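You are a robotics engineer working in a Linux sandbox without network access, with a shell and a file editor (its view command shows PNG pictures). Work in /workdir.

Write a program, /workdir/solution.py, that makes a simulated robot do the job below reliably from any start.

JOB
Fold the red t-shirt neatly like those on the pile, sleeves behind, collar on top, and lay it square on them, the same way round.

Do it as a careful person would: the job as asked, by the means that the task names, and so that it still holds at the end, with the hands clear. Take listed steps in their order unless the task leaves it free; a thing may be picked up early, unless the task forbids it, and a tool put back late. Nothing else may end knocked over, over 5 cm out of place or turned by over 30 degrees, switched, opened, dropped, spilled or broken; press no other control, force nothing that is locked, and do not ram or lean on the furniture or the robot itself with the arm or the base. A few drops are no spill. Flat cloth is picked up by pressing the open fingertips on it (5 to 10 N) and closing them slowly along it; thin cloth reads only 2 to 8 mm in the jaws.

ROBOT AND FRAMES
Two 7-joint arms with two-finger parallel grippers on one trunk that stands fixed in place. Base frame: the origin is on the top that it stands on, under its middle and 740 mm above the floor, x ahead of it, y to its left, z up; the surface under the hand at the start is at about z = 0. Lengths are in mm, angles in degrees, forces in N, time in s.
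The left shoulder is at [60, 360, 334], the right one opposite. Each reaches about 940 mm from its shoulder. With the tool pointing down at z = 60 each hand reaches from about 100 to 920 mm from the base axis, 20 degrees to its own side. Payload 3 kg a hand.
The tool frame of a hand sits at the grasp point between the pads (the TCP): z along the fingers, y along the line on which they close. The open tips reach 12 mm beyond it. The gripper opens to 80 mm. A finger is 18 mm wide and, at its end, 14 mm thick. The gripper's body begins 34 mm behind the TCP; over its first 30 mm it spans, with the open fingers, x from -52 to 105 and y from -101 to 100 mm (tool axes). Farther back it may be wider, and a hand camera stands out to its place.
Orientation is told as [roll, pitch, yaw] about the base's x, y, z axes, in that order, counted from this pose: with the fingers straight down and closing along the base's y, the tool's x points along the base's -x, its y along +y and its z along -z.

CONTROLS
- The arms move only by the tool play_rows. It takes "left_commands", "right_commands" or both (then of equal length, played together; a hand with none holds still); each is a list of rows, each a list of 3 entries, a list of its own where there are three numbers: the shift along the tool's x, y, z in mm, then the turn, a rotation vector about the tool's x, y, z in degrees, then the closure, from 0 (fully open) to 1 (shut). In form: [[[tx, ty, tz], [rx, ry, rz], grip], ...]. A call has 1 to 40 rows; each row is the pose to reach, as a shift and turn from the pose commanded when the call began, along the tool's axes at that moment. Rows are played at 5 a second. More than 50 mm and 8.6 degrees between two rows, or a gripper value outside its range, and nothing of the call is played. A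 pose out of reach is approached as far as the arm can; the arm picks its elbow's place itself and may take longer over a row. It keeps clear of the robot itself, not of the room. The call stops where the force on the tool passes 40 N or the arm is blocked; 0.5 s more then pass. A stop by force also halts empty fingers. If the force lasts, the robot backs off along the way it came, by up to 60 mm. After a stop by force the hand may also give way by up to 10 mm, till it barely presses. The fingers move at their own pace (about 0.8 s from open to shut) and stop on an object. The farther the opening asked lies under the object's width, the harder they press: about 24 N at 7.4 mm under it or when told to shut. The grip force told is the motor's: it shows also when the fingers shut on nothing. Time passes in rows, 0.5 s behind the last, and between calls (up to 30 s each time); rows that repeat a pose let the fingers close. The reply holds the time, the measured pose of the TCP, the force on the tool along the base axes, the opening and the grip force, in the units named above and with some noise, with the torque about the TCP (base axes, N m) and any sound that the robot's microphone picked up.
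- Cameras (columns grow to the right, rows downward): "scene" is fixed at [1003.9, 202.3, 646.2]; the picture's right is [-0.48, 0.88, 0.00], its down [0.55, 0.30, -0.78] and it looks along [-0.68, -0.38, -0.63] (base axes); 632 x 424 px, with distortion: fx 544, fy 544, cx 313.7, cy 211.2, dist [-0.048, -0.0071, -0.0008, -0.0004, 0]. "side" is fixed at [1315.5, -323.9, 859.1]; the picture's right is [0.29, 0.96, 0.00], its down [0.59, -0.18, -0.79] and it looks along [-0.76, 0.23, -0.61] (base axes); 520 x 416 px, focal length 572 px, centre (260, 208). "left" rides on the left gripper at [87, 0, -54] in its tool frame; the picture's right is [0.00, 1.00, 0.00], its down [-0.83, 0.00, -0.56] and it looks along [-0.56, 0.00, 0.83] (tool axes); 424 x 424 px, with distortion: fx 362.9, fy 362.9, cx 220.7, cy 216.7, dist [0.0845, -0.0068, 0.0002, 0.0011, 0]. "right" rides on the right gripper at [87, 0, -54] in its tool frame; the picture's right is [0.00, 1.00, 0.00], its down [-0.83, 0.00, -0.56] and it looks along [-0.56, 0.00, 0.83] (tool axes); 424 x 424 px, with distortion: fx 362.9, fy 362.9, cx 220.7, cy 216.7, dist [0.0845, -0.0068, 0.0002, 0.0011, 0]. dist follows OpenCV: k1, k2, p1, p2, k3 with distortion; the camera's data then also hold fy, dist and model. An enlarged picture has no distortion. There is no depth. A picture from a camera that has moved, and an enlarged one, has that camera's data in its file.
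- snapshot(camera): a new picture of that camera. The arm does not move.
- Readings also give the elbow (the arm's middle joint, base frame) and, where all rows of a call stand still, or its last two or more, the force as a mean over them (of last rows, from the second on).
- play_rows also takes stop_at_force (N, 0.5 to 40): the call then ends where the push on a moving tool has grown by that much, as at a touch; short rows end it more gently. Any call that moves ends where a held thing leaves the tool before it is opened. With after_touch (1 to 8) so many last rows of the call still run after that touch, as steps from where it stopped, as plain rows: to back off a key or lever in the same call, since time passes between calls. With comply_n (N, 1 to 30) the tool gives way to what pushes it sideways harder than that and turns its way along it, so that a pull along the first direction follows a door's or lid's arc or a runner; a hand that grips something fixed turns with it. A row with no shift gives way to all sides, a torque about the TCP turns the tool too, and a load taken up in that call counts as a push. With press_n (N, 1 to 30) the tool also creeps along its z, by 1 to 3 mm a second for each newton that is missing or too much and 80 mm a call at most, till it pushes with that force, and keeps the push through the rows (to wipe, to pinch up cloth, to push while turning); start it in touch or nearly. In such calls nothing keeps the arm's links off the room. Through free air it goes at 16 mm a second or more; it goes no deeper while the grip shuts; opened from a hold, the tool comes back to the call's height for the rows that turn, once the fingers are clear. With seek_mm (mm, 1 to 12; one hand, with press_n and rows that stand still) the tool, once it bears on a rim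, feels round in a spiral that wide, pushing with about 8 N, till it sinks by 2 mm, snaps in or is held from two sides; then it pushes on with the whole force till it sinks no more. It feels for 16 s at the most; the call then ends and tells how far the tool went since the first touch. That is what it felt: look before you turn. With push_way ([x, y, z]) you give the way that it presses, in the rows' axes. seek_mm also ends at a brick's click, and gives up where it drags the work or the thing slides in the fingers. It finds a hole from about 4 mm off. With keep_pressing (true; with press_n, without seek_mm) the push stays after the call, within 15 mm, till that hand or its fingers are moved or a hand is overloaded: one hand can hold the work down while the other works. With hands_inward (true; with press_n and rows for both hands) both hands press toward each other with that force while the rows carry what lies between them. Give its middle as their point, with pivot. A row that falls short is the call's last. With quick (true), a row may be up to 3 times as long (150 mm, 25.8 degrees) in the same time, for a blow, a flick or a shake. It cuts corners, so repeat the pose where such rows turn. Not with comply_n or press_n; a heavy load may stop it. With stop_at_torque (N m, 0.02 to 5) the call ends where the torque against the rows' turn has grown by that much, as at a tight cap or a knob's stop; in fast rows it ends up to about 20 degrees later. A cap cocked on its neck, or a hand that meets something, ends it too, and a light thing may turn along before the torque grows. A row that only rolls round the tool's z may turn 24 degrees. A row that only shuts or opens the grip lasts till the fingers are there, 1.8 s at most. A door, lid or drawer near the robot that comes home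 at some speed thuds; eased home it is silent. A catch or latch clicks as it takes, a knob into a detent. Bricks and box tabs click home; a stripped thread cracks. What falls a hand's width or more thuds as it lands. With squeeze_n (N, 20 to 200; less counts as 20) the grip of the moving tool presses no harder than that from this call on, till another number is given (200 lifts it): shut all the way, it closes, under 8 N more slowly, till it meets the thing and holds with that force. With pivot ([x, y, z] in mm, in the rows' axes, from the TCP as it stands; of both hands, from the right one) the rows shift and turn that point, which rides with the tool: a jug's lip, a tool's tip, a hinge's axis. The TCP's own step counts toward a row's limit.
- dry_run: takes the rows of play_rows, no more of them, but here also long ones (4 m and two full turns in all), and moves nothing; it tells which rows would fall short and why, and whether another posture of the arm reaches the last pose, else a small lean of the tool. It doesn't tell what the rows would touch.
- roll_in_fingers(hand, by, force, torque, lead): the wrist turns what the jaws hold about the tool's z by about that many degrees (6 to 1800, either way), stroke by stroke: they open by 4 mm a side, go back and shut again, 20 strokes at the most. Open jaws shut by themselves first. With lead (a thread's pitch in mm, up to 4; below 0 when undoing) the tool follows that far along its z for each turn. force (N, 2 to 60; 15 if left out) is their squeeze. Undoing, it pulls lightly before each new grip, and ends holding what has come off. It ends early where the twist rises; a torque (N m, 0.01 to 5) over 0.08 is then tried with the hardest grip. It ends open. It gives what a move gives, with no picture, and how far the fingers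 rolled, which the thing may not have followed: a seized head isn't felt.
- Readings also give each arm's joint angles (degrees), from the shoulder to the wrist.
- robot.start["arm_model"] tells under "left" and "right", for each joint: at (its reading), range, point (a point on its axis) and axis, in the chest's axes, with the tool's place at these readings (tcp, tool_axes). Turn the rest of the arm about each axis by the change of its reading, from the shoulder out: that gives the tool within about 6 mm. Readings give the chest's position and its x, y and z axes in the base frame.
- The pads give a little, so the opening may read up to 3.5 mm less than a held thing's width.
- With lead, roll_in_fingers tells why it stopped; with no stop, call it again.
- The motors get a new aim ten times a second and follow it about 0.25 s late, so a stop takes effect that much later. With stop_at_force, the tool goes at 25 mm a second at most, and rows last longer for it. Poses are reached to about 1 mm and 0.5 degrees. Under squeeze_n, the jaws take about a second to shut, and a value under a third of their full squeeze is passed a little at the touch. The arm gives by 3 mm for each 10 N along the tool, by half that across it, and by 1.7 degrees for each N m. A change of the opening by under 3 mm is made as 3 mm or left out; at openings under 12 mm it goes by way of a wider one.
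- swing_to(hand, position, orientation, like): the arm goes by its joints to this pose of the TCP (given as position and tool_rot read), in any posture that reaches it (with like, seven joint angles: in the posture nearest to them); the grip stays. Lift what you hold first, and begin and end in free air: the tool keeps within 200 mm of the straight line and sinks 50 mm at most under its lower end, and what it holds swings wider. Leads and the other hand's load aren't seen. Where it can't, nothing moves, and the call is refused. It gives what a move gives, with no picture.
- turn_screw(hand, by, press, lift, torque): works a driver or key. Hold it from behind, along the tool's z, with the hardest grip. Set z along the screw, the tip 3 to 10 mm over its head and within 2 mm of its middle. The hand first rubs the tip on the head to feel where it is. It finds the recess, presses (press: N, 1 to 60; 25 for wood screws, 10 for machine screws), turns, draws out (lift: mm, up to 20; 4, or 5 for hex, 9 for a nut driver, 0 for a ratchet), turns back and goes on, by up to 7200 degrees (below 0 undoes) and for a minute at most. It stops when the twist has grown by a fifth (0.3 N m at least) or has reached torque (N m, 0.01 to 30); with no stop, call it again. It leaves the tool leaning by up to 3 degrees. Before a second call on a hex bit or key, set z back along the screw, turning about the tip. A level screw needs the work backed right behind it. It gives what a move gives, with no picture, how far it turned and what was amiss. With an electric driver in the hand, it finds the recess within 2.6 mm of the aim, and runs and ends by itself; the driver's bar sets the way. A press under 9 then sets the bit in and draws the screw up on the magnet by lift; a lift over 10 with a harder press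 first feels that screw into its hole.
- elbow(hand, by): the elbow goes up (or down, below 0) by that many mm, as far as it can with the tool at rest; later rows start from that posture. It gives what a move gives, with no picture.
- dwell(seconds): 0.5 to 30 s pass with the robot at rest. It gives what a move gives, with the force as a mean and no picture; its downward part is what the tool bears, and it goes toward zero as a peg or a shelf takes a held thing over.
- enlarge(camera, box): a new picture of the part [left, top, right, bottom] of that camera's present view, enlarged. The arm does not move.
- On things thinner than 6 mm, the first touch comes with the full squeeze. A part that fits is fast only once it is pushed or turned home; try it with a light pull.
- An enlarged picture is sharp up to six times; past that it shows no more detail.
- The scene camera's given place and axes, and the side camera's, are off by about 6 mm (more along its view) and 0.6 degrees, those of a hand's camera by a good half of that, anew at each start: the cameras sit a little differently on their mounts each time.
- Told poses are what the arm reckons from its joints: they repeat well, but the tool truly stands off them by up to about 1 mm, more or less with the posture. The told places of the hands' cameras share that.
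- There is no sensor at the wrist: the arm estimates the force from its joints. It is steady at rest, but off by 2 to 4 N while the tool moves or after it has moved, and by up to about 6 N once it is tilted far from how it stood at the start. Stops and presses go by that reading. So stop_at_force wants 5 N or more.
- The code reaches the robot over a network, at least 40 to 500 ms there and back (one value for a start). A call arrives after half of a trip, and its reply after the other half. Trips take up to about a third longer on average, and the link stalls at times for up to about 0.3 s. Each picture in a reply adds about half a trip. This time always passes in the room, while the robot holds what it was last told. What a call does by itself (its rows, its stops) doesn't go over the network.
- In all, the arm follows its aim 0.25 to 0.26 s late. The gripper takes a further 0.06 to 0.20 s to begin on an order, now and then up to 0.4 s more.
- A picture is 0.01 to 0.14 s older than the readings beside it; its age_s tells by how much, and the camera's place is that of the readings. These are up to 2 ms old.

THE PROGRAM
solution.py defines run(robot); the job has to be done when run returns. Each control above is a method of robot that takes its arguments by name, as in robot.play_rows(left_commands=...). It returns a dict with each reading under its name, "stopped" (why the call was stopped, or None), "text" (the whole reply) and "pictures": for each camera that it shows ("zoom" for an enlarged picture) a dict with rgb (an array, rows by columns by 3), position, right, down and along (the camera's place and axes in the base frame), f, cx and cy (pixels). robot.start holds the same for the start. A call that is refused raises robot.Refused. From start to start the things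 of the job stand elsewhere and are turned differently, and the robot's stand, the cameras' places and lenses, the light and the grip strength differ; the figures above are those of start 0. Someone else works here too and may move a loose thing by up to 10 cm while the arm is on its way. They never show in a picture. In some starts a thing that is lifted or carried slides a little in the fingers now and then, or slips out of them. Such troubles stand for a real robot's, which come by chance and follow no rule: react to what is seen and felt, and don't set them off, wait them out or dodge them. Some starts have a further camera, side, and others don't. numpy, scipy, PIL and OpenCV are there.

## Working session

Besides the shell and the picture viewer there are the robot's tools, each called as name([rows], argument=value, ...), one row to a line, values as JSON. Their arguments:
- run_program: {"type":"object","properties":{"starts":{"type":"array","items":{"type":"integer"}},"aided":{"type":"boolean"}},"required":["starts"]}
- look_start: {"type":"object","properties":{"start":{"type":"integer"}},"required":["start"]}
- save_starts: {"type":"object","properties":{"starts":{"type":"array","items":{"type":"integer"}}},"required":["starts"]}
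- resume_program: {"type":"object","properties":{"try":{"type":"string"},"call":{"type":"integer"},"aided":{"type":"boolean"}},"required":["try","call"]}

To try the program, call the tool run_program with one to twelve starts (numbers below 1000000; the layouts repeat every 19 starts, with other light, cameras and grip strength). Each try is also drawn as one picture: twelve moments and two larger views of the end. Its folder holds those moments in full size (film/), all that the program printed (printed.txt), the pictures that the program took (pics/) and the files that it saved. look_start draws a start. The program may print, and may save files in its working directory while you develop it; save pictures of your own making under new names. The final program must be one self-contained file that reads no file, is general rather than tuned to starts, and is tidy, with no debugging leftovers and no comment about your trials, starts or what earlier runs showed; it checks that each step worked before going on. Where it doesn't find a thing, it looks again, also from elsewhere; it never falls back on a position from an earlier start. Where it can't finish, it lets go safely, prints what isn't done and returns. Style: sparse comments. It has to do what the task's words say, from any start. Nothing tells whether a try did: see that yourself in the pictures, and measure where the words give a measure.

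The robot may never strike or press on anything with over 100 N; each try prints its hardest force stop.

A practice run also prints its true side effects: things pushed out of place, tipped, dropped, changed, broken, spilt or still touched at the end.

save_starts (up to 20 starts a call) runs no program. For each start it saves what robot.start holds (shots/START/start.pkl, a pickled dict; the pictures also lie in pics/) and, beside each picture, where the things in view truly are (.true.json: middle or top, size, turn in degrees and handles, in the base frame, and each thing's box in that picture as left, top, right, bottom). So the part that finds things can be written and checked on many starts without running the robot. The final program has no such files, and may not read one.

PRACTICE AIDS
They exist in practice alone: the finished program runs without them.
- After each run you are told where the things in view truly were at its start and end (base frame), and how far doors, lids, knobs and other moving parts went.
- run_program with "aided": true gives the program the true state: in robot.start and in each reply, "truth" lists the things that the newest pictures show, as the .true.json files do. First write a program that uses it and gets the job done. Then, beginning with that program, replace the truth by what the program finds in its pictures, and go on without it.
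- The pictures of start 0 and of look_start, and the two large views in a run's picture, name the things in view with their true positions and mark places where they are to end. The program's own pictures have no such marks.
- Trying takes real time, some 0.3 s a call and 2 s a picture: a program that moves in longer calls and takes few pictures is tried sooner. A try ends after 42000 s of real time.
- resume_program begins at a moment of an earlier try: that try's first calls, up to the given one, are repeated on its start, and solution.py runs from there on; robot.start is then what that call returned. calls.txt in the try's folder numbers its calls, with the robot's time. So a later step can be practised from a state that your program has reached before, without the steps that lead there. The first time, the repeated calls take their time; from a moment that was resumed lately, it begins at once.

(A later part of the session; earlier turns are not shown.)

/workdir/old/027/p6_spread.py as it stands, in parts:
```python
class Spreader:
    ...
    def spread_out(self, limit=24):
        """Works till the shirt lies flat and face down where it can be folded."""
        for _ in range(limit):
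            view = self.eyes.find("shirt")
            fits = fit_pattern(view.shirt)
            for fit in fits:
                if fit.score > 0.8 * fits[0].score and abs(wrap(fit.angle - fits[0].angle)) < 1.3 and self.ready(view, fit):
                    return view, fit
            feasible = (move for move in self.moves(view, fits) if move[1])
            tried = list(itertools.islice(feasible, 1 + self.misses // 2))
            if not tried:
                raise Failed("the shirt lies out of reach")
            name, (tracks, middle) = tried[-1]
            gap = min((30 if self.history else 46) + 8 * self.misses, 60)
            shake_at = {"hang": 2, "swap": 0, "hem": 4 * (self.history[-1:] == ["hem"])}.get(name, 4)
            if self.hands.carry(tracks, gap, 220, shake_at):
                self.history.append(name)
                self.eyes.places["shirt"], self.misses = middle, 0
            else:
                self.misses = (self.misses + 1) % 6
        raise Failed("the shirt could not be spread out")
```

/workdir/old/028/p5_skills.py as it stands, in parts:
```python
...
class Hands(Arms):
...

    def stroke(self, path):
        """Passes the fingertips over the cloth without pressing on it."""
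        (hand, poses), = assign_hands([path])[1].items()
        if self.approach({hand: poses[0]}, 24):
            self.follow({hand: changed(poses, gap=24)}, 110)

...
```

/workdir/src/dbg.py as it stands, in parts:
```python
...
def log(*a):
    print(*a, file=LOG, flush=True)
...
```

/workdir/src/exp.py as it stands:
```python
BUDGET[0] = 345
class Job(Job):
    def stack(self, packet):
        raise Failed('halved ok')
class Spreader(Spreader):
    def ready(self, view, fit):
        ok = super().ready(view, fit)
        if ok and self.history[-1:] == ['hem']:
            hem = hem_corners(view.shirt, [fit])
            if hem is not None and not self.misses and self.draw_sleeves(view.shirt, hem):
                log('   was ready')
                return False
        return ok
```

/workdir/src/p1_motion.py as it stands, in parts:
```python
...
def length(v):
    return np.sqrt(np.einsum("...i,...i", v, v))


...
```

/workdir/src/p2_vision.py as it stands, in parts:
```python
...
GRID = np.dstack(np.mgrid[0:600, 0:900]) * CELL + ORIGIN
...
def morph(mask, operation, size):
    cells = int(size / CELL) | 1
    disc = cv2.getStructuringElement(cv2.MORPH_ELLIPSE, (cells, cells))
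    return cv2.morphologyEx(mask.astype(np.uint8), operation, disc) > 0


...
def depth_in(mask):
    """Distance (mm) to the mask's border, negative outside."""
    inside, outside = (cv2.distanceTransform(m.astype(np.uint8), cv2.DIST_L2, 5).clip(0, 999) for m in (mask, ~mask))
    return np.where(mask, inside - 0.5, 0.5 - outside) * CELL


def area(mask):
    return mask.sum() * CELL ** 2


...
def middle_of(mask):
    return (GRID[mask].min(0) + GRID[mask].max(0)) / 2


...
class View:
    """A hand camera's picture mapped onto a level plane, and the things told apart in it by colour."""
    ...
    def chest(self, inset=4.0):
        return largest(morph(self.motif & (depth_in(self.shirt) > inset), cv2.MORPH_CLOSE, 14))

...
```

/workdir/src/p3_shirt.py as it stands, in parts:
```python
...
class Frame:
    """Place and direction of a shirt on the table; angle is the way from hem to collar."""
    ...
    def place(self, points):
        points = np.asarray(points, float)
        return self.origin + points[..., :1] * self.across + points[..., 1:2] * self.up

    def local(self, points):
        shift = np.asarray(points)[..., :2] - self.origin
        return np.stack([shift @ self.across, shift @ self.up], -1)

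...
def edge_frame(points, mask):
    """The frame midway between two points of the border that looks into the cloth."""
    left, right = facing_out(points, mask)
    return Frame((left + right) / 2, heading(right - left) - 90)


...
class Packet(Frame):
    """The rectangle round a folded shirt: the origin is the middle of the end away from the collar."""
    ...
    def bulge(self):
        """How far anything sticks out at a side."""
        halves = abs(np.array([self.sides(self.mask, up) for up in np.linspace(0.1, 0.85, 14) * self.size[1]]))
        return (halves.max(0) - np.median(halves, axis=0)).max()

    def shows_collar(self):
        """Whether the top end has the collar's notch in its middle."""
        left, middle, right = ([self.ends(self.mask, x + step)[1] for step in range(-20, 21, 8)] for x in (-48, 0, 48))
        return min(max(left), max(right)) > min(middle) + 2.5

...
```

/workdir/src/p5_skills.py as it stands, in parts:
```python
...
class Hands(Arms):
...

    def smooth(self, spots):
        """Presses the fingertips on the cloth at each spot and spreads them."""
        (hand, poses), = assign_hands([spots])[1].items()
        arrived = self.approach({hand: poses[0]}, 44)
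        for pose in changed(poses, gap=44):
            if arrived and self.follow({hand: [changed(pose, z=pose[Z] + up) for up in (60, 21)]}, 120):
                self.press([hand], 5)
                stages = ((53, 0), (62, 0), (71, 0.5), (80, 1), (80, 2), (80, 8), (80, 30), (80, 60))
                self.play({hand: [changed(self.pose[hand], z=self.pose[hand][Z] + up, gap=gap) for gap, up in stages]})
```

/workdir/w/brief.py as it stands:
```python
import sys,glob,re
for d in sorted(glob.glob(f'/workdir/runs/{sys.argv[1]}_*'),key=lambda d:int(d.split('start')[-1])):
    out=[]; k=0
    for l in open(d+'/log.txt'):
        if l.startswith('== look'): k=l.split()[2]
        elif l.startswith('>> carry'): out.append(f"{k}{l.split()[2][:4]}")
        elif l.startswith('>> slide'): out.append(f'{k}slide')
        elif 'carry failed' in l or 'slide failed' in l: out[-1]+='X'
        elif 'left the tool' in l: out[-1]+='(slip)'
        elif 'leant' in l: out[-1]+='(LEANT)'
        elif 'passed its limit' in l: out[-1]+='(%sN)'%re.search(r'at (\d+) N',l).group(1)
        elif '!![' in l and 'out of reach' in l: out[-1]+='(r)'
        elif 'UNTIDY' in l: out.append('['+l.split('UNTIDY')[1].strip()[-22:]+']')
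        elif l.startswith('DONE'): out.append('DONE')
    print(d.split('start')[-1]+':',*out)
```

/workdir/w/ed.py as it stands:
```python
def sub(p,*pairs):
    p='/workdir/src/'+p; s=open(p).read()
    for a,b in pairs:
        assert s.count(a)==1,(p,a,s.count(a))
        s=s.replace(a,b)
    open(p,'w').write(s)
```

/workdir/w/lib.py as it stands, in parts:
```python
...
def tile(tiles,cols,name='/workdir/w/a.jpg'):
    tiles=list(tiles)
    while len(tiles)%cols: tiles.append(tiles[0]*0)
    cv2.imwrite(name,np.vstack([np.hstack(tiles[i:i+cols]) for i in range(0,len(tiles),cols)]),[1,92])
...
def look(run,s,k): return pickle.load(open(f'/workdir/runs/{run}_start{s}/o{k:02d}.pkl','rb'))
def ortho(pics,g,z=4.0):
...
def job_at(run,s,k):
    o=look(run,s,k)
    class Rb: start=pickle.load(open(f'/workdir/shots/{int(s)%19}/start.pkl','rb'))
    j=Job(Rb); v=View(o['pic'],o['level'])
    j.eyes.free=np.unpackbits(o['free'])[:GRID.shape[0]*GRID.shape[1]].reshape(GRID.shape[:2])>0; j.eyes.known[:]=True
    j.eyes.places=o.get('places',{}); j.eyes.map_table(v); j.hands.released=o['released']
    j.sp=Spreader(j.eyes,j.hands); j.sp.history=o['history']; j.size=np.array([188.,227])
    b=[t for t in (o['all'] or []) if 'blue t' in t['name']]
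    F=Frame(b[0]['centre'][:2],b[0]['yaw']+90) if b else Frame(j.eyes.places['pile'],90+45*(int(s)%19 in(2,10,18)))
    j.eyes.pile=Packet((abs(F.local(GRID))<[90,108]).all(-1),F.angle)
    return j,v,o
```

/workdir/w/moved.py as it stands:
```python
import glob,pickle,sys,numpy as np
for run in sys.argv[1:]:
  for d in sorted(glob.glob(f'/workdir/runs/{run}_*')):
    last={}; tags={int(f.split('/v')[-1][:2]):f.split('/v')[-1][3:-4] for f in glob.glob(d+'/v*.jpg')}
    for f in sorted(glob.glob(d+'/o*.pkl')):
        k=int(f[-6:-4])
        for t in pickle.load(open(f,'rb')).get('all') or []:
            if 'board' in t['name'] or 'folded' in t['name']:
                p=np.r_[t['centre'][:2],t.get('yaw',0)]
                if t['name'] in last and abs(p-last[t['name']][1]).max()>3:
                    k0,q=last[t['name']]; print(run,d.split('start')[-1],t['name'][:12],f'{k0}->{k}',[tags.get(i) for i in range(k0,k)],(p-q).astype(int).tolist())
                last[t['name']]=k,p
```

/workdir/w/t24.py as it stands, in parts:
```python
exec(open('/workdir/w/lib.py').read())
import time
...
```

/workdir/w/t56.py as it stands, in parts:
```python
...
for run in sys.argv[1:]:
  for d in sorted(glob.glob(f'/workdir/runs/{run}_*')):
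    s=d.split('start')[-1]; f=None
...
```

run_program(starts=[62,98,99,101,115,118,121,122,123,124,127,129], aided=true)

```text
start 62: the program ran to its end; ended at 359 s after 127 calls; force stops 1, the hardest at 53 N; side effects: none; picture: runs/029_start62/film.png
truly, at the start (base frame, mm): small red t-shirt middle [584.0, 42.0, 22.0], its own corners (two of the hem, then the upper outer ends) [[534.0, 18.0, 3.0], [588.0, 48.0, 2.0], [617.0, -20.0, 1.0], [538.0, 156.0, 2.0]], the middle of its top edge [629.0, 77.0, 2.0], 22% lying open; folded blue t-shirt middle [568.0, -397.0, 31.0], turned 1.0 degrees; folded green t-shirt middle [565.0, -399.0, 10.0], turned -1.0 degrees; yellow lead middle [345.0, -338.0, 11.0]; green lead middle [345.0, 378.0, 11.0]; red lead middle [345.0, -422.0, 11.0]; cable board middle [315.0, -380.0, 4.0], turned -90.0 degrees; blue lead middle [345.0, 462.0, 11.0]; lead board middle [315.0, 420.0, 4.0], turned -90.0 degrees; yellow plug middle [224.0, -317.0, 15.0], turned -90.0 degrees; yellow plug middle [224.0, -359.0, 15.0], turned -90.0 degrees
truly, at the end (base frame, mm): small red t-shirt middle [428.0, -41.0, 4.0], its own corners (two of the hem, then the upper outer ends) [[196.0, -116.0, 15.0], [295.0, 167.0, 14.0], [611.0, 138.0, 5.0], [497.0, -238.0, 10.0]], the middle of its top edge [595.0, -114.0, 2.0], 87% lying open; blue lead middle [345.0, 462.0, 11.0]; red lead middle [345.0, -422.0, 11.0]; folded blue t-shirt middle [568.0, -397.0, 31.0], turned 1.0 degrees; green lead middle [345.0, 378.0, 11.0]; lead board middle [315.0, 420.0, 4.0], turned -90.0 degrees; folded green t-shirt middle [565.0, -399.0, 10.0], turned -1.0 degrees; cable board middle [315.0, -380.0, 4.0], turned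 -90.0 degrees; yellow lead middle [345.0, -338.0, 11.0]; blue plug middle [222.0, 483.0, 15.0], turned -90.0 degrees; red plug middle [224.0, -443.0, 15.0], turned -90.0 degrees; blue plug middle [222.0, 441.0, 15.0], turned -90.0 degrees; red plug middle [224.0, -401.0, 15.0], turned -90.0 degrees; green plug middle [224.0, 399.0, 15.0], turned -90.0 degrees; yellow plug middle [224.0, -359.0, 15.0], turned -90.0 degrees; green plug middle [224.0, 357.0, 15.0], turned -90.0 degrees
Not done: the red shirt does not lie neatly folded on the pile (budget).

start 98: the program ran to its end; ended at 357 s after 128 calls; force stops 1, the hardest at 59 N; side effects: none; picture: runs/029_start98/film.png
truly, at the start (base frame, mm): small red t-shirt middle [569.0, -19.0, 22.0], its own corners (two of the hem, then the upper outer ends) [[519.0, -44.0, 3.0], [573.0, -13.0, 2.0], [604.0, -80.0, 1.0], [521.0, 94.0, 2.0]], the middle of its top edge [614.0, 17.0, 2.0], 22% lying open; folded blue t-shirt middle [568.0, -447.0, 31.0], turned 1.0 degrees; folded green t-shirt middle [565.0, -449.0, 10.0], turned -1.0 degrees; green lead middle [345.0, 328.0, 11.0]; yellow lead middle [345.0, -388.0, 11.0]; blue lead middle [345.0, 412.0, 11.0]
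truly, at the end (base frame, mm): small red t-shirt middle [302.0, 32.0, 15.0], its own corners (two of the hem, then the upper outer ends) [[232.0, 2.0, 6.0], [216.0, 66.0, 9.0], [280.0, 89.0, 14.0], [303.0, 21.0, 5.0]], the middle of its top edge [192.0, 12.0, 2.0], 28% lying open; red lead middle [345.0, -472.0, 11.0]; folded blue t-shirt middle [568.0, -447.0, 31.0], turned 1.0 degrees; blue lead middle [345.0, 412.0, 11.0]; yellow lead middle [345.0, -388.0, 11.0]; folded green t-shirt middle [565.0, -449.0, 10.0], turned -1.0 degrees; cable board middle [315.0, -430.0, 4.0], turned -90.0 degrees; lead board middle [315.0, 370.0, 4.0], turned -90.0 degrees; green lead middle [345.0, 328.0, 11.0]; red plug middle [224.0, -493.0, 15.0], turned -90.0 degrees; red plug middle [224.0, -451.0, 15.0], turned -90.0 degrees; blue plug middle [222.0, 433.0, 15.0], turned -90.0 degrees; yellow plug middle [224.0, -409.0, 15.0], turned -90.0 degrees; blue plug middle [222.0, 391.0, 15.0], turned -90.0 degrees; yellow plug middle [224.0, -367.0, 15.0], turned -90.0 degrees; green plug middle [224.0, 349.0, 15.0], turned -90.0 degrees
Not done: the red shirt does not lie neatly folded on the pile (halved ok).

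start 99: the program ran to its end; ended at 367 s after 139 calls; force stops 1, the hardest at 50 N; side effects: none; picture: runs/029_start99/film.png
truly, at the start (base frame, mm): small red t-shirt middle [557.0, -6.0, 22.0], its own corners (two of the hem, then the upper outer ends) [[502.0, -11.0, 3.0], [563.0, -2.0, 2.0], [567.0, -76.0, 1.0], [555.0, 117.0, 2.0]], the middle of its top edge [612.0, 11.0, 2.0], 22% lying open; folded blue t-shirt middle [618.0, -397.0, 31.0], turned 1.0 degrees; folded green t-shirt middle [615.0, -399.0, 10.0], turned -1.0 degrees; green lead middle [395.0, 378.0, 11.0]; yellow lead middle [395.0, -338.0, 11.0]; lead board middle [365.0, 420.0, 4.0], turned -90.0 degrees; green plug middle [274.0, 357.0, 15.0], turned -90.0 degrees; blue lead middle [395.0, 462.0, 11.0]; red lead middle [395.0, -422.0, 11.0]; green plug middle [274.0, 399.0, 15.0], turned -90.0 degrees; cable board middle [365.0, -380.0, 4.0], turned -90.0 degrees; blue plug middle [272.0, 441.0, 15.0], turned -90.0 degrees; blue plug middle [272.0, 483.0, 15.0], turned -90.0 degrees; yellow plug middle [274.0, -317.0, 15.0], turned -90.0 degrees; yellow plug middle [274.0, -359.0, 15.0], turned -90.0 degrees
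truly, at the end (base frame, mm): small red t-shirt middle [483.0, 9.0, 6.0], its own corners (two of the hem, then the upper outer ends) [[267.0, -132.0, 10.0], [297.0, 163.0, 2.0], [554.0, 181.0, 1.0], [537.0, -190.0, 1.0]], the middle of its top edge [659.0, 12.0, 2.0], 84% lying open; blue lead middle [395.0, 462.0, 11.0]; red lead middle [395.0, -422.0, 11.0]; lead board middle [365.0, 420.0, 4.0], turned -90.0 degrees; green lead middle [395.0, 378.0, 11.0]; cable board middle [365.0, -380.0, 4.0], turned -90.0 degrees; blue plug middle [272.0, 483.0, 15.0], turned -90.0 degrees; red plug middle [274.0, -443.0, 15.0], turned -90.0 degrees; yellow lead middle [395.0, -338.0, 11.0]; blue plug middle [272.0, 441.0, 15.0], turned -90.0 degrees; red plug middle [274.0, -401.0, 15.0], turned -90.0 degrees; green plug middle [274.0, 399.0, 15.0], turned -90.0 degrees; folded blue t-shirt middle [618.0, -397.0, 31.0], turned 1.0 degrees; yellow plug middle [274.0, -359.0, 15.0], turned -90.0 degrees; folded green t-shirt middle [615.0, -399.0, 10.0], turned -1.0 degrees; green plug middle [274.0, 357.0, 15.0], turned -90.0 degrees
Not done: the red shirt does not lie neatly folded on the pile (budget).

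start 101: the program ran to its end; ended at 359 s after 135 calls; force stops 2, the hardest at 57 N; side effects: none; picture: runs/029_start101/film.png
truly, at the start (base frame, mm): small red t-shirt middle [547.0, -208.0, 22.0], its own corners (two of the hem, then the upper outer ends) [[501.0, -239.0, 3.0], [550.0, -202.0, 2.0], [590.0, -264.0, 1.0], [485.0, -102.0, 2.0]], the middle of its top edge [587.0, -166.0, 2.0], 22% lying open; yellow lead middle [345.0, -488.0, 11.0]; folded blue t-shirt middle [568.0, -547.0, 31.0], turned 1.0 degrees; folded green t-shirt middle [565.0, -549.0, 10.0], turned -1.0 degrees; cable board middle [315.0, -530.0, 4.0], turned -90.0 degrees; red lead middle [345.0, -572.0, 11.0]; yellow plug middle [224.0, -467.0, 15.0], turned -90.0 degrees; yellow plug middle [224.0, -509.0, 15.0], turned -90.0 degrees; red plug middle [224.0, -551.0, 15.0], turned -90.0 degrees
truly, at the end (base frame, mm): small red t-shirt middle [442.0, -41.0, 6.0], its own corners (two of the hem, then the upper outer ends) [[220.0, -146.0, 23.0], [272.0, 140.0, 14.0], [614.0, 137.0, 14.0], [449.0, -257.0, 1.0]], the middle of its top edge [608.0, -75.0, 2.0], 85% lying open; yellow lead middle [345.0, -488.0, 11.0]; folded blue t-shirt middle [568.0, -547.0, 31.0], turned 1.0 degrees; red lead middle [345.0, -572.0, 11.0]; cable board middle [315.0, -530.0, 4.0], turned -90.0 degrees; folded green t-shirt middle [565.0, -549.0, 10.0], turned -1.0 degrees; yellow plug middle [224.0, -509.0, 15.0], turned -90.0 degrees; yellow plug middle [224.0, -467.0, 15.0], turned -90.0 degrees; blue lead middle [345.0, 312.0, 11.0]; red plug middle [224.0, -551.0, 15.0], turned -90.0 degrees; red plug middle [224.0, -593.0, 15.0], turned -90.0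 degrees; lead board middle [315.0, 270.0, 4.0], turned -90.0 degrees; blue plug middle [222.0, 333.0, 15.0], turned -90.0 degrees; green lead middle [345.0, 228.0, 11.0]; blue plug middle [222.0, 291.0, 15.0], turned -90.0 degrees; green plug middle [224.0, 249.0, 15.0], turned -90.0 degrees
Not done: the red shirt does not lie neatly folded on the pile (budget).

start 115: the program ran to its end; ended at 373 s after 147 calls; force stops 2, the hardest at 50 N; side effects: none; picture: runs/029_start115/film.png
truly, at the start (base frame, mm): small red t-shirt middle [573.0, 31.0, 22.0], its own corners (two of the hem, then the upper outer ends) [[526.0, 1.0, 3.0], [576.0, 37.0, 2.0], [614.0, -26.0, 1.0], [514.0, 139.0, 2.0]], the middle of its top edge [614.0, 72.0, 2.0], 22% lying open; folded blue t-shirt middle [618.0, -347.0, 31.0], turned 1.0 degrees; green lead middle [395.0, 428.0, 11.0]; folded green t-shirt middle [615.0, -349.0, 10.0], turned -1.0 degrees; blue lead middle [395.0, 512.0, 11.0]; lead board middle [365.0, 470.0, 4.0], turned -90.0 degrees; yellow lead middle [395.0, -288.0, 11.0]; green plug middle [274.0, 407.0, 15.0], turned -90.0 degrees; green plug middle [274.0, 449.0, 15.0], turned -90.0 degrees; blue plug middle [272.0, 491.0, 15.0], turned -90.0 degrees; red lead middle [395.0, -372.0, 11.0]; cable board middle [365.0, -330.0, 4.0], turned -90.0 degrees; blue plug middle [272.0, 533.0, 15.0], turned -90.0 degrees
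truly, at the end (base frame, mm): small red t-shirt middle [454.0, -13.0, 5.0], its own corners (two of the hem, then the upper outer ends) [[227.0, -158.0, 11.0], [242.0, 144.0, 8.0], [562.0, 157.0, 5.0], [518.0, -181.0, 1.0]], the middle of its top edge [655.0, -24.0, 2.0], 93% lying open; blue lead middle [395.0, 512.0, 11.0]; green lead middle [395.0, 428.0, 11.0]; lead board middle [365.0, 470.0, 4.0], turned -90.0 degrees; red lead middle [395.0, -372.0, 11.0]; blue plug middle [272.0, 491.0, 15.0], turned -90.0 degrees; blue plug middle [272.0, 533.0, 15.0], turned -90.0 degrees; green plug middle [274.0, 449.0, 15.0], turned -90.0 degrees; green plug middle [274.0, 407.0, 15.0], turned -90.0 degrees; red plug middle [274.0, -393.0, 15.0], turned -90.0 degrees; cable board middle [365.0, -330.0, 4.0], turned -90.0 degrees; red plug middle [274.0, -351.0, 15.0], turned -90.0 degrees; yellow lead middle [395.0, -288.0, 11.0]; folded blue t-shirt middle [624.0, -359.0, 31.0], turned 4.0 degrees; folded green t-shirt middle [616.0, -353.0, 10.0], turned -1.0 degrees; yellow plug middle [274.0, -309.0, 15.0], turned -90.0 degrees
Not done: the red shirt does not lie neatly folded on the pile (budget).

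start 118: the program ran to its end; ended at 369 s after 149 calls; force stops 1, the hardest at 47 N; side effects: none; picture: runs/029_start118/film.png
truly, at the start (base frame, mm): small red t-shirt middle [557.0, -6.0, 22.0], its own corners (two of the hem, then the upper outer ends) [[502.0, -11.0, 3.0], [563.0, -2.0, 2.0], [567.0, -76.0, 1.0], [555.0, 117.0, 2.0]], the middle of its top edge [612.0, 11.0, 2.0], 22% lying open; green lead middle [395.0, 378.0, 11.0]; folded blue t-shirt middle [618.0, -397.0, 31.0], turned 1.0 degrees; folded green t-shirt middle [615.0, -399.0, 10.0], turned -1.0 degrees; lead board middle [365.0, 420.0, 4.0], turned -90.0 degrees; blue lead middle [395.0, 462.0, 11.0]; green plug middle [274.0, 357.0, 15.0], turned -90.0 degrees; green plug middle [274.0, 399.0, 15.0], turned -90.0 degrees; yellow lead middle [395.0, -338.0, 11.0]; blue plug middle [272.0, 441.0, 15.0], turned -90.0 degrees; blue plug middle [272.0, 483.0, 15.0], turned -90.0 degrees; red lead middle [395.0, -422.0, 11.0]; cable board middle [365.0, -380.0, 4.0], turned -90.0 degrees
truly, at the end (base frame, mm): small red t-shirt middle [463.0, 7.0, 6.0], its own corners (two of the hem, then the upper outer ends) [[282.0, -140.0, 16.0], [301.0, 157.0, 9.0], [566.0, 244.0, 11.0], [535.0, -192.0, 7.0]], the middle of its top edge [627.0, 2.0, 2.0], 82% lying open; blue lead middle [395.0, 462.0, 11.0]; red lead middle [395.0, -422.0, 11.0]; lead board middle [365.0, 420.0, 4.0], turned -90.0 degrees; green lead middle [395.0, 378.0, 11.0]; cable board middle [365.0, -380.0, 4.0], turned -90.0 degrees; blue plug middle [272.0, 483.0, 15.0], turned -90.0 degrees; red plug middle [274.0, -443.0, 15.0], turned -90.0 degrees; yellow lead middle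 [395.0, -338.0, 11.0]; blue plug middle [272.0, 441.0, 15.0], turned -90.0 degrees; red plug middle [274.0, -401.0, 15.0], turned -90.0 degrees; green plug middle [274.0, 399.0, 15.0], turned -90.0 degrees; folded blue t-shirt middle [618.0, -397.0, 31.0], turned 1.0 degrees; yellow plug middle [274.0, -359.0, 15.0], turned -90.0 degrees; folded green t-shirt middle [615.0, -399.0, 10.0], turned -1.0 degrees; green plug middle [274.0, 357.0, 15.0], turned -90.0 degrees
Not done: the red shirt does not lie neatly folded on the pile (budget).

start 121: the program ran to its end; ended at 367 s after 132 calls; force stops 1, the hardest at 54 N; side effects: none; picture: runs/029_start121/film.png
truly, at the start (base frame, mm): small red t-shirt middle [585.0, -89.0, 22.0], its own corners (two of the hem, then the upper outer ends) [[531.0, -102.0, 3.0], [590.0, -84.0, 2.0], [605.0, -156.0, 1.0], [564.0, 32.0, 2.0]], the middle of its top edge [636.0, -64.0, 2.0], 22% lying open; folded blue t-shirt middle [621.0, -550.0, 31.0], turned 3.0 degrees; green lead middle [395.0, 228.0, 11.0]; folded green t-shirt middle [617.0, -551.0, 10.0], turned 0.0 degrees; yellow lead middle [395.0, -488.0, 11.0]; lead board middle [365.0, 270.0, 4.0], turned -90.0 degrees; blue lead middle [395.0, 312.0, 11.0]; red lead middle [395.0, -572.0, 11.0]; cable board middle [365.0, -530.0, 4.0], turned -90.0 degrees; green plug middle [274.0, 207.0, 15.0], turned -90.0 degrees
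truly, at the end (base frame, mm): small red t-shirt middle [380.0, -37.0, 4.0], its own corners (two of the hem, then the upper outer ends) [[558.0, -242.0, 3.0], [634.0, 60.0, 6.0], [360.0, 178.0, 2.0], [243.0, -232.0, 20.0]], the middle of its top edge [190.0, 10.0, 2.0], 94% lying open; yellow lead middle [395.0, -488.0, 11.0]; red lead middle [395.0, -572.0, 11.0]; cable board middle [365.0, -530.0, 4.0], turned -90.0 degrees; yellow plug middle [274.0, -509.0, 15.0], turned -90.0 degrees; yellow plug middle [274.0, -467.0, 15.0], turned -90.0 degrees; red plug middle [274.0, -551.0, 15.0], turned -90.0 degrees; folded blue t-shirt middle [621.0, -550.0, 31.0], turned 3.0 degrees; red plug middle [274.0, -593.0, 15.0], turned -90.0 degrees; blue lead middle [395.0, 312.0, 11.0]; folded green t-shirt middle [617.0, -551.0, 10.0], turned 0.0 degrees; blue plug middle [272.0, 333.0, 15.0], turned -90.0 degrees; lead board middle [365.0, 270.0, 4.0], turned -90.0 degrees; blue plug middle [272.0, 291.0, 15.0], turned -90.0 degrees; green lead middle [395.0, 228.0, 11.0]; green plug middle [274.0, 249.0, 15.0], turned -90.0 degrees
Not done: the red shirt does not lie neatly folded on the pile (budget).

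start 122: the program ran to its end; ended at 390 s after 151 calls; force stops 0; side effects: none; picture: runs/029_start122/film.png
truly, at the start (base frame, mm): small red t-shirt middle [547.0, -96.0, 22.0], its own corners (two of the hem, then the upper outer ends) [[494.0, -114.0, 3.0], [551.0, -90.0, 2.0], [573.0, -160.0, 1.0], [514.0, 23.0, 2.0]], the middle of its top edge [596.0, -65.0, 2.0], 22% lying open; yellow lead middle [395.0, -488.0, 11.0]; yellow plug middle [274.0, -467.0, 15.0], turned -90.0 degrees; cable board middle [365.0, -530.0, 4.0], turned -90.0 degrees; yellow plug middle [274.0, -509.0, 15.0], turned -90.0 degrees; red lead middle [395.0, -572.0, 11.0]; red plug middle [274.0, -551.0, 15.0], turned -90.0 degrees; folded blue t-shirt middle [619.0, -557.0, 31.0], turned 1.0 degrees; folded green t-shirt middle [616.0, -558.0, 10.0], turned -1.0 degrees; green lead middle [395.0, 228.0, 11.0]; red plug middle [274.0, -593.0, 15.0], turned -90.0 degrees; blue lead middle [395.0, 312.0, 11.0]; lead board middle [365.0, 270.0, 4.0], turned -90.0 degrees
truly, at the end (base frame, mm): small red t-shirt middle [327.0, -21.0, 14.0], its own corners (two of the hem, then the upper outer ends) [[245.0, -40.0, 5.0], [252.0, 19.0, 3.0], [334.0, 17.0, 8.0], [305.0, 14.0, 19.0]], the middle of its top edge [216.0, -11.0, 2.0], 27% lying open; yellow lead middle [395.0, -488.0, 11.0]; red lead middle [395.0, -572.0, 11.0]; cable board middle [365.0, -530.0, 4.0], turned -90.0 degrees; yellow plug middle [274.0, -509.0, 15.0], turned -90.0 degrees; yellow plug middle [274.0, -467.0, 15.0], turned -90.0 degrees; red plug middle [274.0, -551.0, 15.0], turned -90.0 degrees; folded blue t-shirt middle [619.0, -557.0, 31.0], turned 1.0 degrees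; red plug middle [274.0, -593.0, 15.0], turned -90.0 degrees; blue lead middle [395.0, 312.0, 11.0]; folded green t-shirt middle [616.0, -558.0, 10.0], turned -1.0 degrees; blue plug middle [272.0, 333.0, 15.0], turned -90.0 degrees; lead board middle [365.0, 270.0, 4.0], turned -90.0 degrees; blue plug middle [272.0, 291.0, 15.0], turned -90.0 degrees; green lead middle [395.0, 228.0, 11.0]; green plug middle [274.0, 249.0, 15.0], turned -90.0 degrees
Not done: the red shirt does not lie neatly folded on the pile (halved ok).

start 123: the program ran to its end; ended at 358 s after 124 calls; force stops 0; side effects: none; picture: runs/029_start123/film.png
truly, at the start (base frame, mm): small red t-shirt middle [582.0, -169.0, 22.0], its own corners (two of the hem, then the upper outer ends) [[533.0, -195.0, 3.0], [586.0, -163.0, 2.0], [618.0, -230.0, 1.0], [533.0, -56.0, 2.0]], the middle of its top edge [626.0, -132.0, 2.0], 22% lying open; green lead middle [395.0, 228.0, 11.0]; yellow lead middle [395.0, -488.0, 11.0]; lead board middle [365.0, 270.0, 4.0], turned -90.0 degrees; blue lead middle [395.0, 312.0, 11.0]; yellow plug middle [274.0, -467.0, 15.0], turned -90.0 degrees; green plug middle [274.0, 207.0, 15.0], turned -90.0 degrees; cable board middle [365.0, -530.0, 4.0], turned -90.0 degrees; green plug middle [274.0, 249.0, 15.0], turned -90.0 degrees; yellow plug middle [274.0, -509.0, 15.0], turned -90.0 degrees; red lead middle [395.0, -572.0, 11.0]; blue plug middle [272.0, 291.0, 15.0], turned -90.0 degrees; folded blue t-shirt middle [621.0, -555.0, 31.0], turned 0.0 degrees; red plug middle [274.0, -551.0, 15.0], turned -90.0 degrees; folded green t-shirt middle [618.0, -557.0, 10.0], turned -3.0 degrees
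truly, at the end (base frame, mm): small red t-shirt middle [460.0, -43.0, 6.0], its own corners (two of the hem, then the upper outer ends) [[239.0, -144.0, 9.0], [308.0, 124.0, 9.0], [626.0, 102.0, 6.0], [525.0, -279.0, 6.0]], the middle of its top edge [662.0, -65.0, 7.0], 86% lying open; yellow lead middle [395.0, -488.0, 11.0]; red lead middle [395.0, -572.0, 11.0]; cable board middle [365.0, -530.0, 4.0], turned -90.0 degrees; yellow plug middle [274.0, -509.0, 15.0], turned -90.0 degrees; yellow plug middle [274.0, -467.0, 15.0], turned -90.0 degrees; red plug middle [274.0, -551.0, 15.0], turned -90.0 degrees; red plug middle [274.0, -593.0, 15.0], turned -90.0 degrees; folded blue t-shirt middle [621.0, -555.0, 31.0], turned 0.0 degrees; blue lead middle [395.0, 312.0, 11.0]; folded green t-shirt middle [618.0, -557.0, 10.0], turned -3.0 degrees; blue plug middle [272.0, 333.0, 15.0], turned -90.0 degrees; lead board middle [365.0, 270.0, 4.0], turned -90.0 degrees; blue plug middle [272.0, 291.0, 15.0], turned -90.0 degrees; green lead middle [395.0, 228.0, 11.0]; green plug middle [274.0, 249.0, 15.0], turned -90.0 degrees
Not done: the red shirt does not lie neatly folded on the pile (budget).

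start 124: the program ran to its end; ended at 376 s after 140 calls; force stops 1, the hardest at 53 N; side effects: none; picture: runs/029_start124/film.png
truly, at the start (base frame, mm): small red t-shirt middle [337.0, 8.0, 22.0], its own corners (two of the hem, then the upper outer ends) [[335.0, -47.0, 3.0], [333.0, 15.0, 2.0], [407.0, 11.0, 1.0], [214.0, 20.0, 2.0]], the middle of its top edge [325.0, 65.0, 2.0], 22% lying open; folded blue t-shirt middle [659.0, -278.0, 31.0], turned 47.0 degrees; folded green t-shirt middle [658.0, -282.0, 10.0], turned 44.0 degrees; yellow lead middle [448.0, -384.0, 11.0]; cable board middle [456.0, -435.0, 4.0], turned -45.0 degrees
truly, at the end (base frame, mm): small red t-shirt middle [345.0, -99.0, 5.0], its own corners (two of the hem, then the upper outer ends) [[85.0, -67.0, 24.0], [280.0, 153.0, 19.0], [578.0, -4.0, 9.0], [348.0, -287.0, 17.0]], the middle of its top edge [493.0, -234.0, 2.0], 93% lying open; red plug middle [407.0, -514.0, 15.0], turned -45.0 degrees; red plug middle [437.0, -543.0, 15.0], turned -45.0 degrees; yellow plug middle [377.0, -484.0, 15.0], turned -45.0 degrees; yellow plug middle [348.0, -454.0, 15.0], turned -45.0 degrees; cable board middle [456.0, -435.0, 4.0], turned -45.0 degrees; red lead middle [507.0, -443.0, 11.0]; yellow lead middle [448.0, -384.0, 11.0]; folded blue t-shirt middle [659.0, -278.0, 31.0], turned 47.0 degrees; folded green t-shirt middle [658.0, -282.0, 10.0], turned 44.0 degrees
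Not done: the red shirt does not lie neatly folded on the pile (budget).

start 127: the program ran to its end; ended at 310 s after 122 calls; force stops 1, the hardest at 49 N; side effects: none; picture: runs/029_start127/film.png
truly, at the start (base frame, mm): small red t-shirt middle [550.0, -97.0, 22.0], its own corners (two of the hem, then the upper outer ends) [[494.0, -99.0, 3.0], [556.0, -93.0, 2.0], [556.0, -167.0, 1.0], [553.0, 26.0, 2.0]], the middle of its top edge [605.0, -82.0, 2.0], 22% lying open; folded blue t-shirt middle [568.0, -547.0, 31.0], turned 1.0 degrees; folded green t-shirt middle [565.0, -549.0, 10.0], turned -1.0 degrees; yellow lead middle [345.0, -488.0, 11.0]; cable board middle [315.0, -530.0, 4.0], turned -90.0 degrees; red lead middle [345.0, -572.0, 11.0]; green lead middle [345.0, 228.0, 11.0]
truly, at the end (base frame, mm): small red t-shirt middle [302.0, -31.0, 15.0], its own corners (two of the hem, then the upper outer ends) [[218.0, -27.0, 6.0], [231.0, 6.0, 7.0], [296.0, -44.0, 5.0], [279.0, 3.0, 15.0]], the middle of its top edge [197.0, -11.0, 2.0], 27% lying open; yellow lead middle [345.0, -488.0, 11.0]; folded blue t-shirt middle [568.0, -547.0, 31.0], turned 1.0 degrees; red lead middle [345.0, -572.0, 11.0]; cable board middle [315.0, -530.0, 4.0], turned -90.0 degrees; folded green t-shirt middle [565.0, -549.0, 10.0], turned -1.0 degrees; yellow plug middle [224.0, -509.0, 15.0], turned -90.0 degrees; yellow plug middle [224.0, -467.0, 15.0], turned -90.0 degrees; blue lead middle [345.0, 312.0, 11.0]; red plug middle [224.0, -551.0, 15.0], turned -90.0 degrees; red plug middle [224.0, -593.0, 15.0], turned -90.0 degrees; blue plug middle [222.0, 333.0, 15.0], turned -90.0 degrees; lead board middle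 [315.0, 270.0, 4.0], turned -90.0 degrees; green lead middle [345.0, 228.0, 11.0]; blue plug middle [222.0, 291.0, 15.0], turned -90.0 degrees; green plug middle [224.0, 249.0, 15.0], turned -90.0 degrees
Not done: the red shirt does not lie neatly folded on the pile (halved ok).

start 129: the program ran to its end; ended at 230 s after 97 calls; force stops 0; side effects: none; picture: runs/029_start129/film.png
truly, at the start (base frame, mm): small red t-shirt middle [610.0, -70.0, 22.0], its own corners (two of the hem, then the upper outer ends) [[560.0, -95.0, 3.0], [614.0, -64.0, 2.0], [644.0, -132.0, 1.0], [564.0, 44.0, 2.0]], the middle of its top edge [655.0, -34.0, 2.0], 22% lying open; folded blue t-shirt middle [621.0, -496.0, 31.0], turned 2.0 degrees; folded green t-shirt middle [617.0, -498.0, 10.0], turned -1.0 degrees; yellow lead middle [395.0, -438.0, 11.0]; red lead middle [395.0, -522.0, 11.0]; cable board middle [365.0, -480.0, 4.0], turned -90.0 degrees; yellow plug middle [274.0, -417.0, 15.0], turned -90.0 degrees; green lead middle [395.0, 278.0, 11.0]; yellow plug middle [274.0, -459.0, 15.0], turned -90.0 degrees; red plug middle [274.0, -501.0, 15.0], turned -90.0 degrees; blue lead middle [395.0, 362.0, 11.0]; lead board middle [365.0, 320.0, 4.0], turned -90.0 degrees; red plug middle [274.0, -543.0, 15.0], turned -90.0 degrees
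truly, at the end (base frame, mm): small red t-shirt middle [301.0, 28.0, 14.0], its own corners (two of the hem, then the upper outer ends) [[214.0, 36.0, 7.0], [242.0, 98.0, 11.0], [343.0, 66.0, 14.0], [287.0, 65.0, 30.0]], the middle of its top edge [200.0, 90.0, 2.0], 28% lying open; red lead middle [395.0, -522.0, 11.0]; yellow lead middle [395.0, -438.0, 11.0]; cable board middle [365.0, -480.0, 4.0], turned -90.0 degrees; blue lead middle [395.0, 362.0, 11.0]; red plug middle [274.0, -501.0, 15.0], turned -90.0 degrees; yellow plug middle [274.0, -459.0, 15.0], turned -90.0 degrees; red plug middle [274.0, -543.0, 15.0], turned -90.0 degrees; folded blue t-shirt middle [621.0, -496.0, 31.0], turned 2.0 degrees; yellow plug middle [274.0, -417.0, 15.0], turned -90.0 degrees; folded green t-shirt middle [617.0, -498.0, 10.0], turned -1.0 degrees; blue plug middle [272.0, 383.0, 15.0], turned -90.0 degrees; lead board middle [365.0, 320.0, 4.0], turned -90.0 degrees; blue plug middle [272.0, 341.0, 15.0], turned -90.0 degrees; green lead middle [395.0, 278.0, 11.0]; green plug middle [274.0, 299.0, 15.0], turned -90.0 degrees
Not done: the red shirt does not lie neatly folded on the pile (halved ok).
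```

```bash
cd /workdir; python w/brief.py 029
cat > w/t57.py <<'E'
# before/after of each move of that name
exec(open('/workdir/w/lib.py').read())
run,name=sys.argv[1:3]; T=[]
for d in sorted(glob.glob(f'/workdir/runs/{run}_*'),key=lambda d:int(d.split('start')[-1])):
    s=d.split('start')[-1]; cur=None; was=False; info=''
    for l in open(d+'/log.txt'):
        if l.startswith('== look'): k=int(l.split()[2])
        if 'was ready' in l: was=True
        if cur and re.match(r' #\d+ (tauten|carry)',l): info+=' '+'/'.join(re.findall(r' w(\S+)',l))+('S' if 'stopped' in l else '')
        if l.startswith('>> carry') or 'Traceback' in l:
            nxt=l.split()[2]
            if cur:
                print(s,cur[0],'ready' if cur[1] else '-',info,'->',nxt)
                for kk in (cur[0],k):
                    o=look(run,s,kk); v=View(o['pic'],4)
                    if kk==cur[0]:
                        P=np.array(o['released']); F=edge_frame(P,v.shirt)
                    y,x=np.mgrid[440:-50:-2.5,-275:275:2.5]
                    im=ortho([o['pic']],F.place(np.dstack([x,y])),4); im=np.clip(im*(185/np.median(v.rgb[v.shirt][:,0])),0,255).astype(np.uint8)
                    cv2.putText(im,f'{s}:{kk} '+(('R' if cur[1] else '') if kk==cur[0] else nxt[:4]),(3,14),0,.5,(0,0,0),2); T.append(im)
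            cur=(k,was) if nxt==name else None; was=False; info=''
tile(T,8)
E
python w/t57.py 029 sleeves
```

```text
62: 5hang 6hang 7shou 8hem 10slee 11hem(53N) 13slee 14shou 15hem 17slee
98: 5hang 6shou 7shou 8hem 9slee 10hem(59N) 12slee 13fold 14fold 15halv
99: 5hang 6hang 7ends 8corn 9corn 10shou 11swap 12hem 14slee 15hem(50N) 17slee
101: 5hang 6hang 7ends(48N) 8shou 9hem 11slee 12hem(57N) 14slee 15shou 16hem 18slee
115: 5hang 6hang 7shou 8hem 9slee 10hem(49N) 11slee 12shou 14hem 16slee 17hem(50N)
118: 5hang 6hang 7ends 8shou 9shou(47N) 10hem 12slee 13hem 15slee 16shou 17hem 19slee
121: 5hang 6hang 7ends 9corn 10swap 11hem 13slee 14hem(54N) 16slee 17shou
122: 5hang 6hang 7ends 8corn 9swap 10hem 12slee 13shou 14hem 16slee 17fold 18fold 19halv
123: 5hang 6hang 7ends 8corn 9swap 10hem 12shou 13corn 14hem
124: 5hang 6hang 7ends 8corn 9shou 10corn 11hem 13shou(53N) 14hem
127: 5hang 6hang 7ends(49N) 8shou 9hem 11slee 12fold 14fold 15halv
129: 5hang 6hang 7ends 9corn 10fold 12fold 13halv
62 10 ready  3.5/2.8 3.6/2.8/asS 3.6/2.8 -> hem
62 13 -  3.9/5.0 3.9/5.0/asS 3.9/5.0 -> shoulders
62 17 -  2.2/3.9 2.2/3.9/asS 2.2/3.9 -> (most
98 9 ready  4.0/3.6 4.0/3.6/asS 4.0/3.6 -> hem
98 12 ready  4.3/3.0 4.3/3.0/asS 4.3/3.0 -> fold_sides
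99 14 ready  4.0/3.6 4.0/3.8/asS 4.0/3.8 -> hem
99 17 ready  4.2/2.1 4.2/2.1/asS 4.2/2.1 -> (most
101 11 ready  3.6/3.8 4.0/4.0 3.2/4.0 -> hem
101 14 -  6.2/4.0 6.2/4.0/asS 6.2/4.0 -> shoulders
101 18 ready  3.6/3.8 3.6/3.8/asS 3.6/3.8 -> (most
115 9 ready  3.8/2.5 3.8/2.5/asS 3.8/2.5 -> hem
115 11 ready  4.6/4.0 4.8/4.6/asS 4.8/4.4 -> shoulders
115 16 ready  3.4/2.5 3.6/2.5 3.6/2.5 -> hem
118 12 -  3.4/3.0 3.4/3.0/asS 3.4/3.0 -> hem
118 15 ready  5.3/3.4 5.7/3.8/asS 5.7/3.4 -> shoulders
118 19 -  3.0/3.4 3.0/3.4/asS 3.0/3.4 -> (most
121 13 ready  3.1/3.5 3.1/3.5/asS 3.1/3.5 -> hem
121 16 ready  3.5/3.5 3.5/3.5/asS 3.5/3.5 -> shoulders
122 12 -  4.1/2.9 4.1/2.9 4.1/2.9 -> shoulders
122 16 ready  2.0/2.5 2.0/2.7 2.0/2.7 -> fold_sides
127 11 ready  2.9/2.9 2.9/2.9 2.9/2.9 -> fold_sides
```

View /workdir/w/a.jpg

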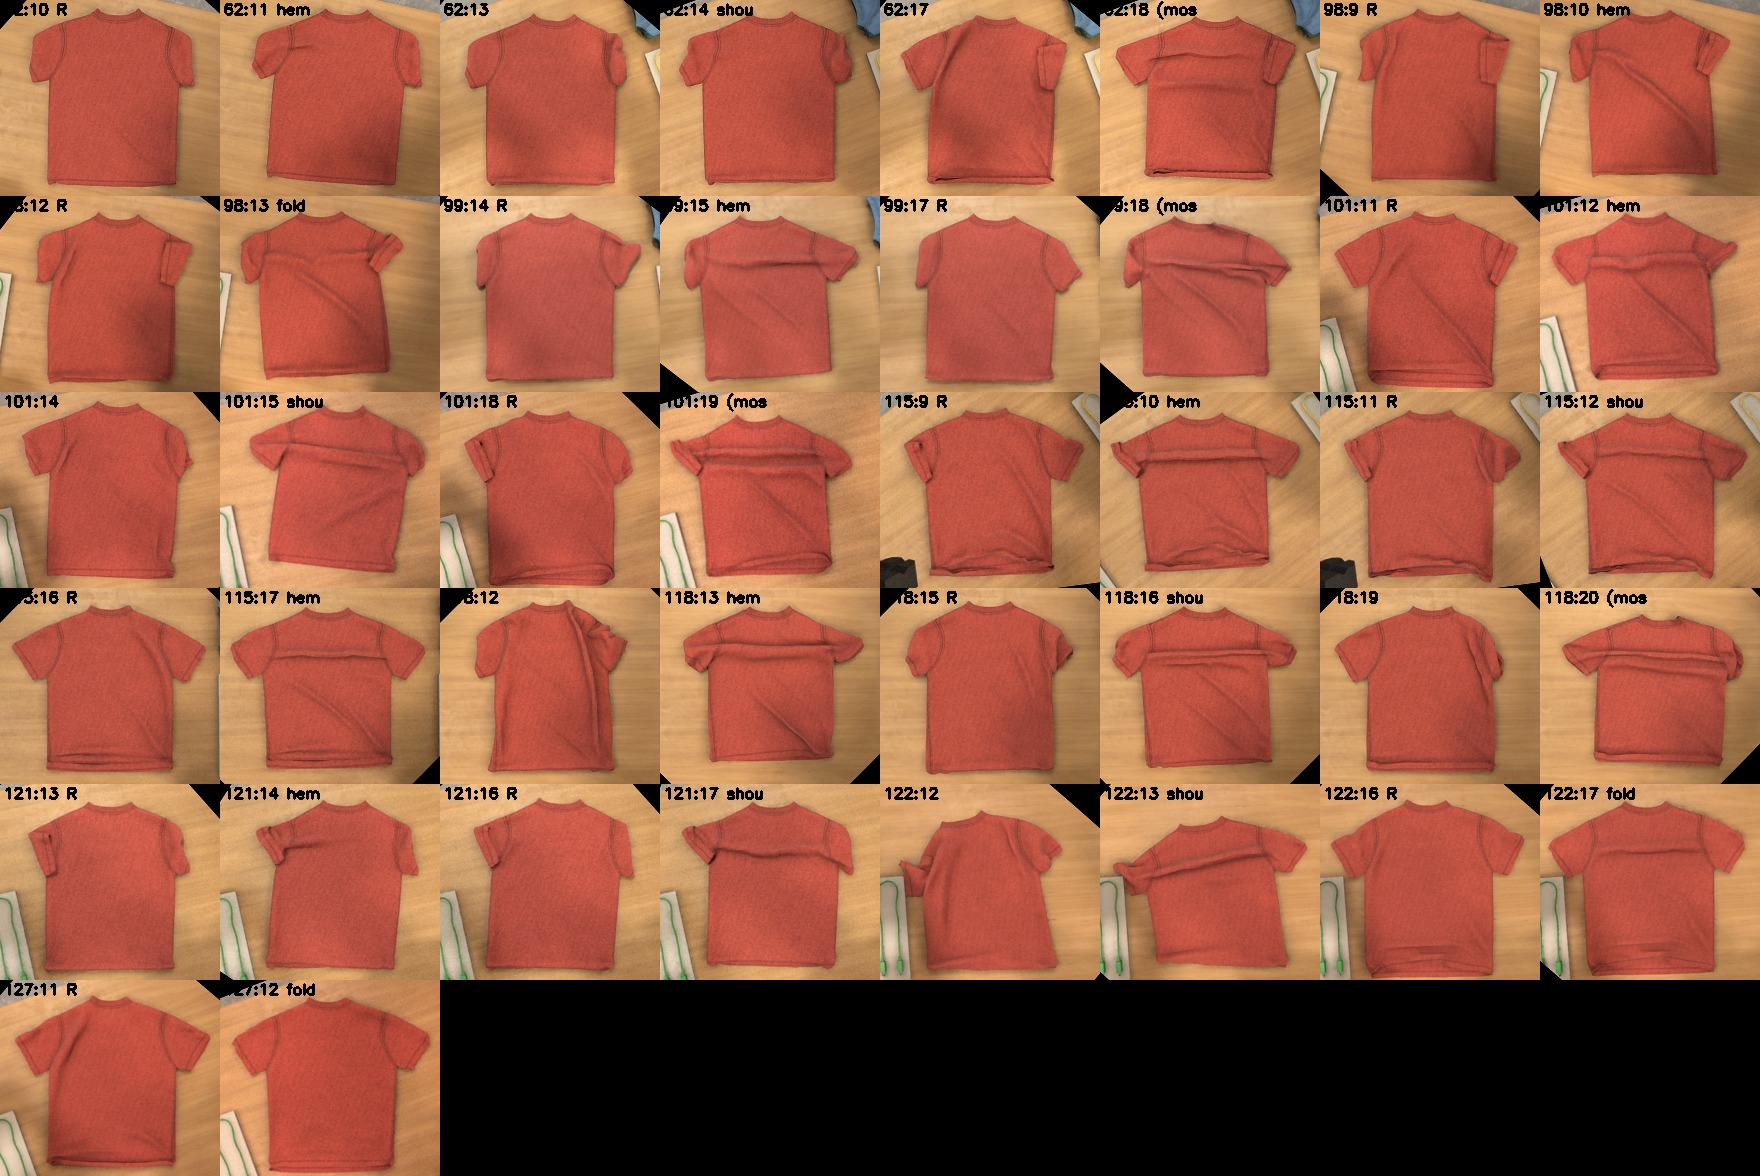

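```bash
cd /workdir
cp old/028/p6_spread.py src/p6_spread.py; cp old/028/p5_skills.py src/p5_skills.py
cat > /tmp/e.py <<'E'
exec(open('/workdir/w/ed.py').read())
s=open('/workdir/src/p5_skills.py').read()
a,b=s.index('    def stroke'),s.index('    def smooth')
open('/workdir/src/p5_skills.py','w').write(s[:a]+s[b:])
sub('p6_spread.py',('''{"hang": 2, "swap": 0, "hem": 4 * (self.history[-1:] == ["hem"])}.get(name, 4)''','''{"hang": 2, "swap": 0, "hem": 0}.get(name, 4)'''))
E
python /tmp/e.py; echo "BUDGET[0] = 720" > src/exp.py; python w/moved.py 029 2>&1 | tail -8
cat > w/t58.py <<'E'
exec(open('/workdir/w/lib.py').read())
import ast
R=[]
for run in sys.argv[1:]:
  for d in sorted(glob.glob(f'/workdir/runs/{run}_*')):
    s=d.split('start')[-1]; last=''
    for l in open(d+'/log.txt'):
        if l.startswith('== look'): k=int(l.split()[2])
        if l.startswith('>>'): last=l.split()[2] if 'carry' in l else 'slide'
        m=re.match(r'   measured \[.*?\] (-?\d+) (\[.*?\])',l)
        if m and ast.literal_eval(m[2])[1]<280:
            o=look(run,s,k); v=View(o['pic'],o['level']); p=Packet(v.shirt,float(m[1]))
            y,x=np.mgrid[135:-135:-1,-135:135:1]; g=Frame(p.middle,p.angle).place(np.dstack([x,y]))
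            R.append(dict(tag=f'{run}/{s}:{k}',last=last,level=o['level'],top=o['truth']['top_z'] if o['truth'] else None,im=ortho([o['pic']],g,o['level']),pic=o['pic'],angle=float(m[1])))
pickle.dump(R,open('/workdir/w/packets.pkl','wb')); print(len(R))
E
time python w/t58.py 025 026 027 028 029
```

```text
029 115 folded blue  16->17 ['sleeves'] [6, -12, 3]
029 115 folded green 16->17 ['sleeves'] [1, -4, 0]
129
real	0m17.812s
user	0m17.078s
sys	0m1.037s
```

```bash
cd /workdir; cat > w/t59.py <<'E'
exec(open('/workdir/w/lib.py').read())
R=pickle.load(open('/workdir/w/packets.pkl','rb')); size=np.array([188.,227]); Q=[]
for r in R:
    v=View(r['pic'],r['level']); p=Packet(v.shirt,r['angle']); c=v.chest()
    ok=not(abs(p.size-size-2).max()>19 or p.fullness<.855 or p.bulge()>11 or not p.shows_collar() or area(c)<600 or abs(p.local(middle_of(c))[0])>20)
    plain=(depth_in(v.shirt)>6)&~morph(v.motif,cv2.MORPH_DILATE,12)
    L=np.log(v.rgb[...,0].astype(np.float32)+6); w=plain.astype(np.float32)
    bl=lambda s: cv2.GaussianBlur(L*w,(0,0),s)/(cv2.GaussianBlur(w,(0,0),s)+1e-6)
    band=bl(1.0)-bl(5)
    loc=p.local(GRID); neck=length((loc-[0,p.size[1]])/[68,78])<1
    use=plain&~neck&(depth_in(v.shirt)>14)
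    Q.append((band[use].std()*100,band[plain&neck].std()*100,ok,r))
Q=[q for q in Q if q[2] and (q[3]['last']==sys.argv[1] if sys.argv[1]!='pile' else q[3]['level']>20)]
Q.sort(key=lambda q:q[0]); T=[]
for a,b,ok,r in Q:
    im=r['im']; im=np.clip(im*(190/np.median(im[100:170,70:200,2])),0,255).astype(np.uint8); im=cv2.resize(im,(225,225),interpolation=cv2.INTER_AREA)
    cv2.putText(im,f"{r['tag']} {a:.1f} {b:.1f} z{r['top'] and int(r['top'])}",(2,12),0,.42,(0,0,0),1); T.append(im)
print(len(T)); tile(T,8)
E
python w/t59.py halve
```

```text
35
```

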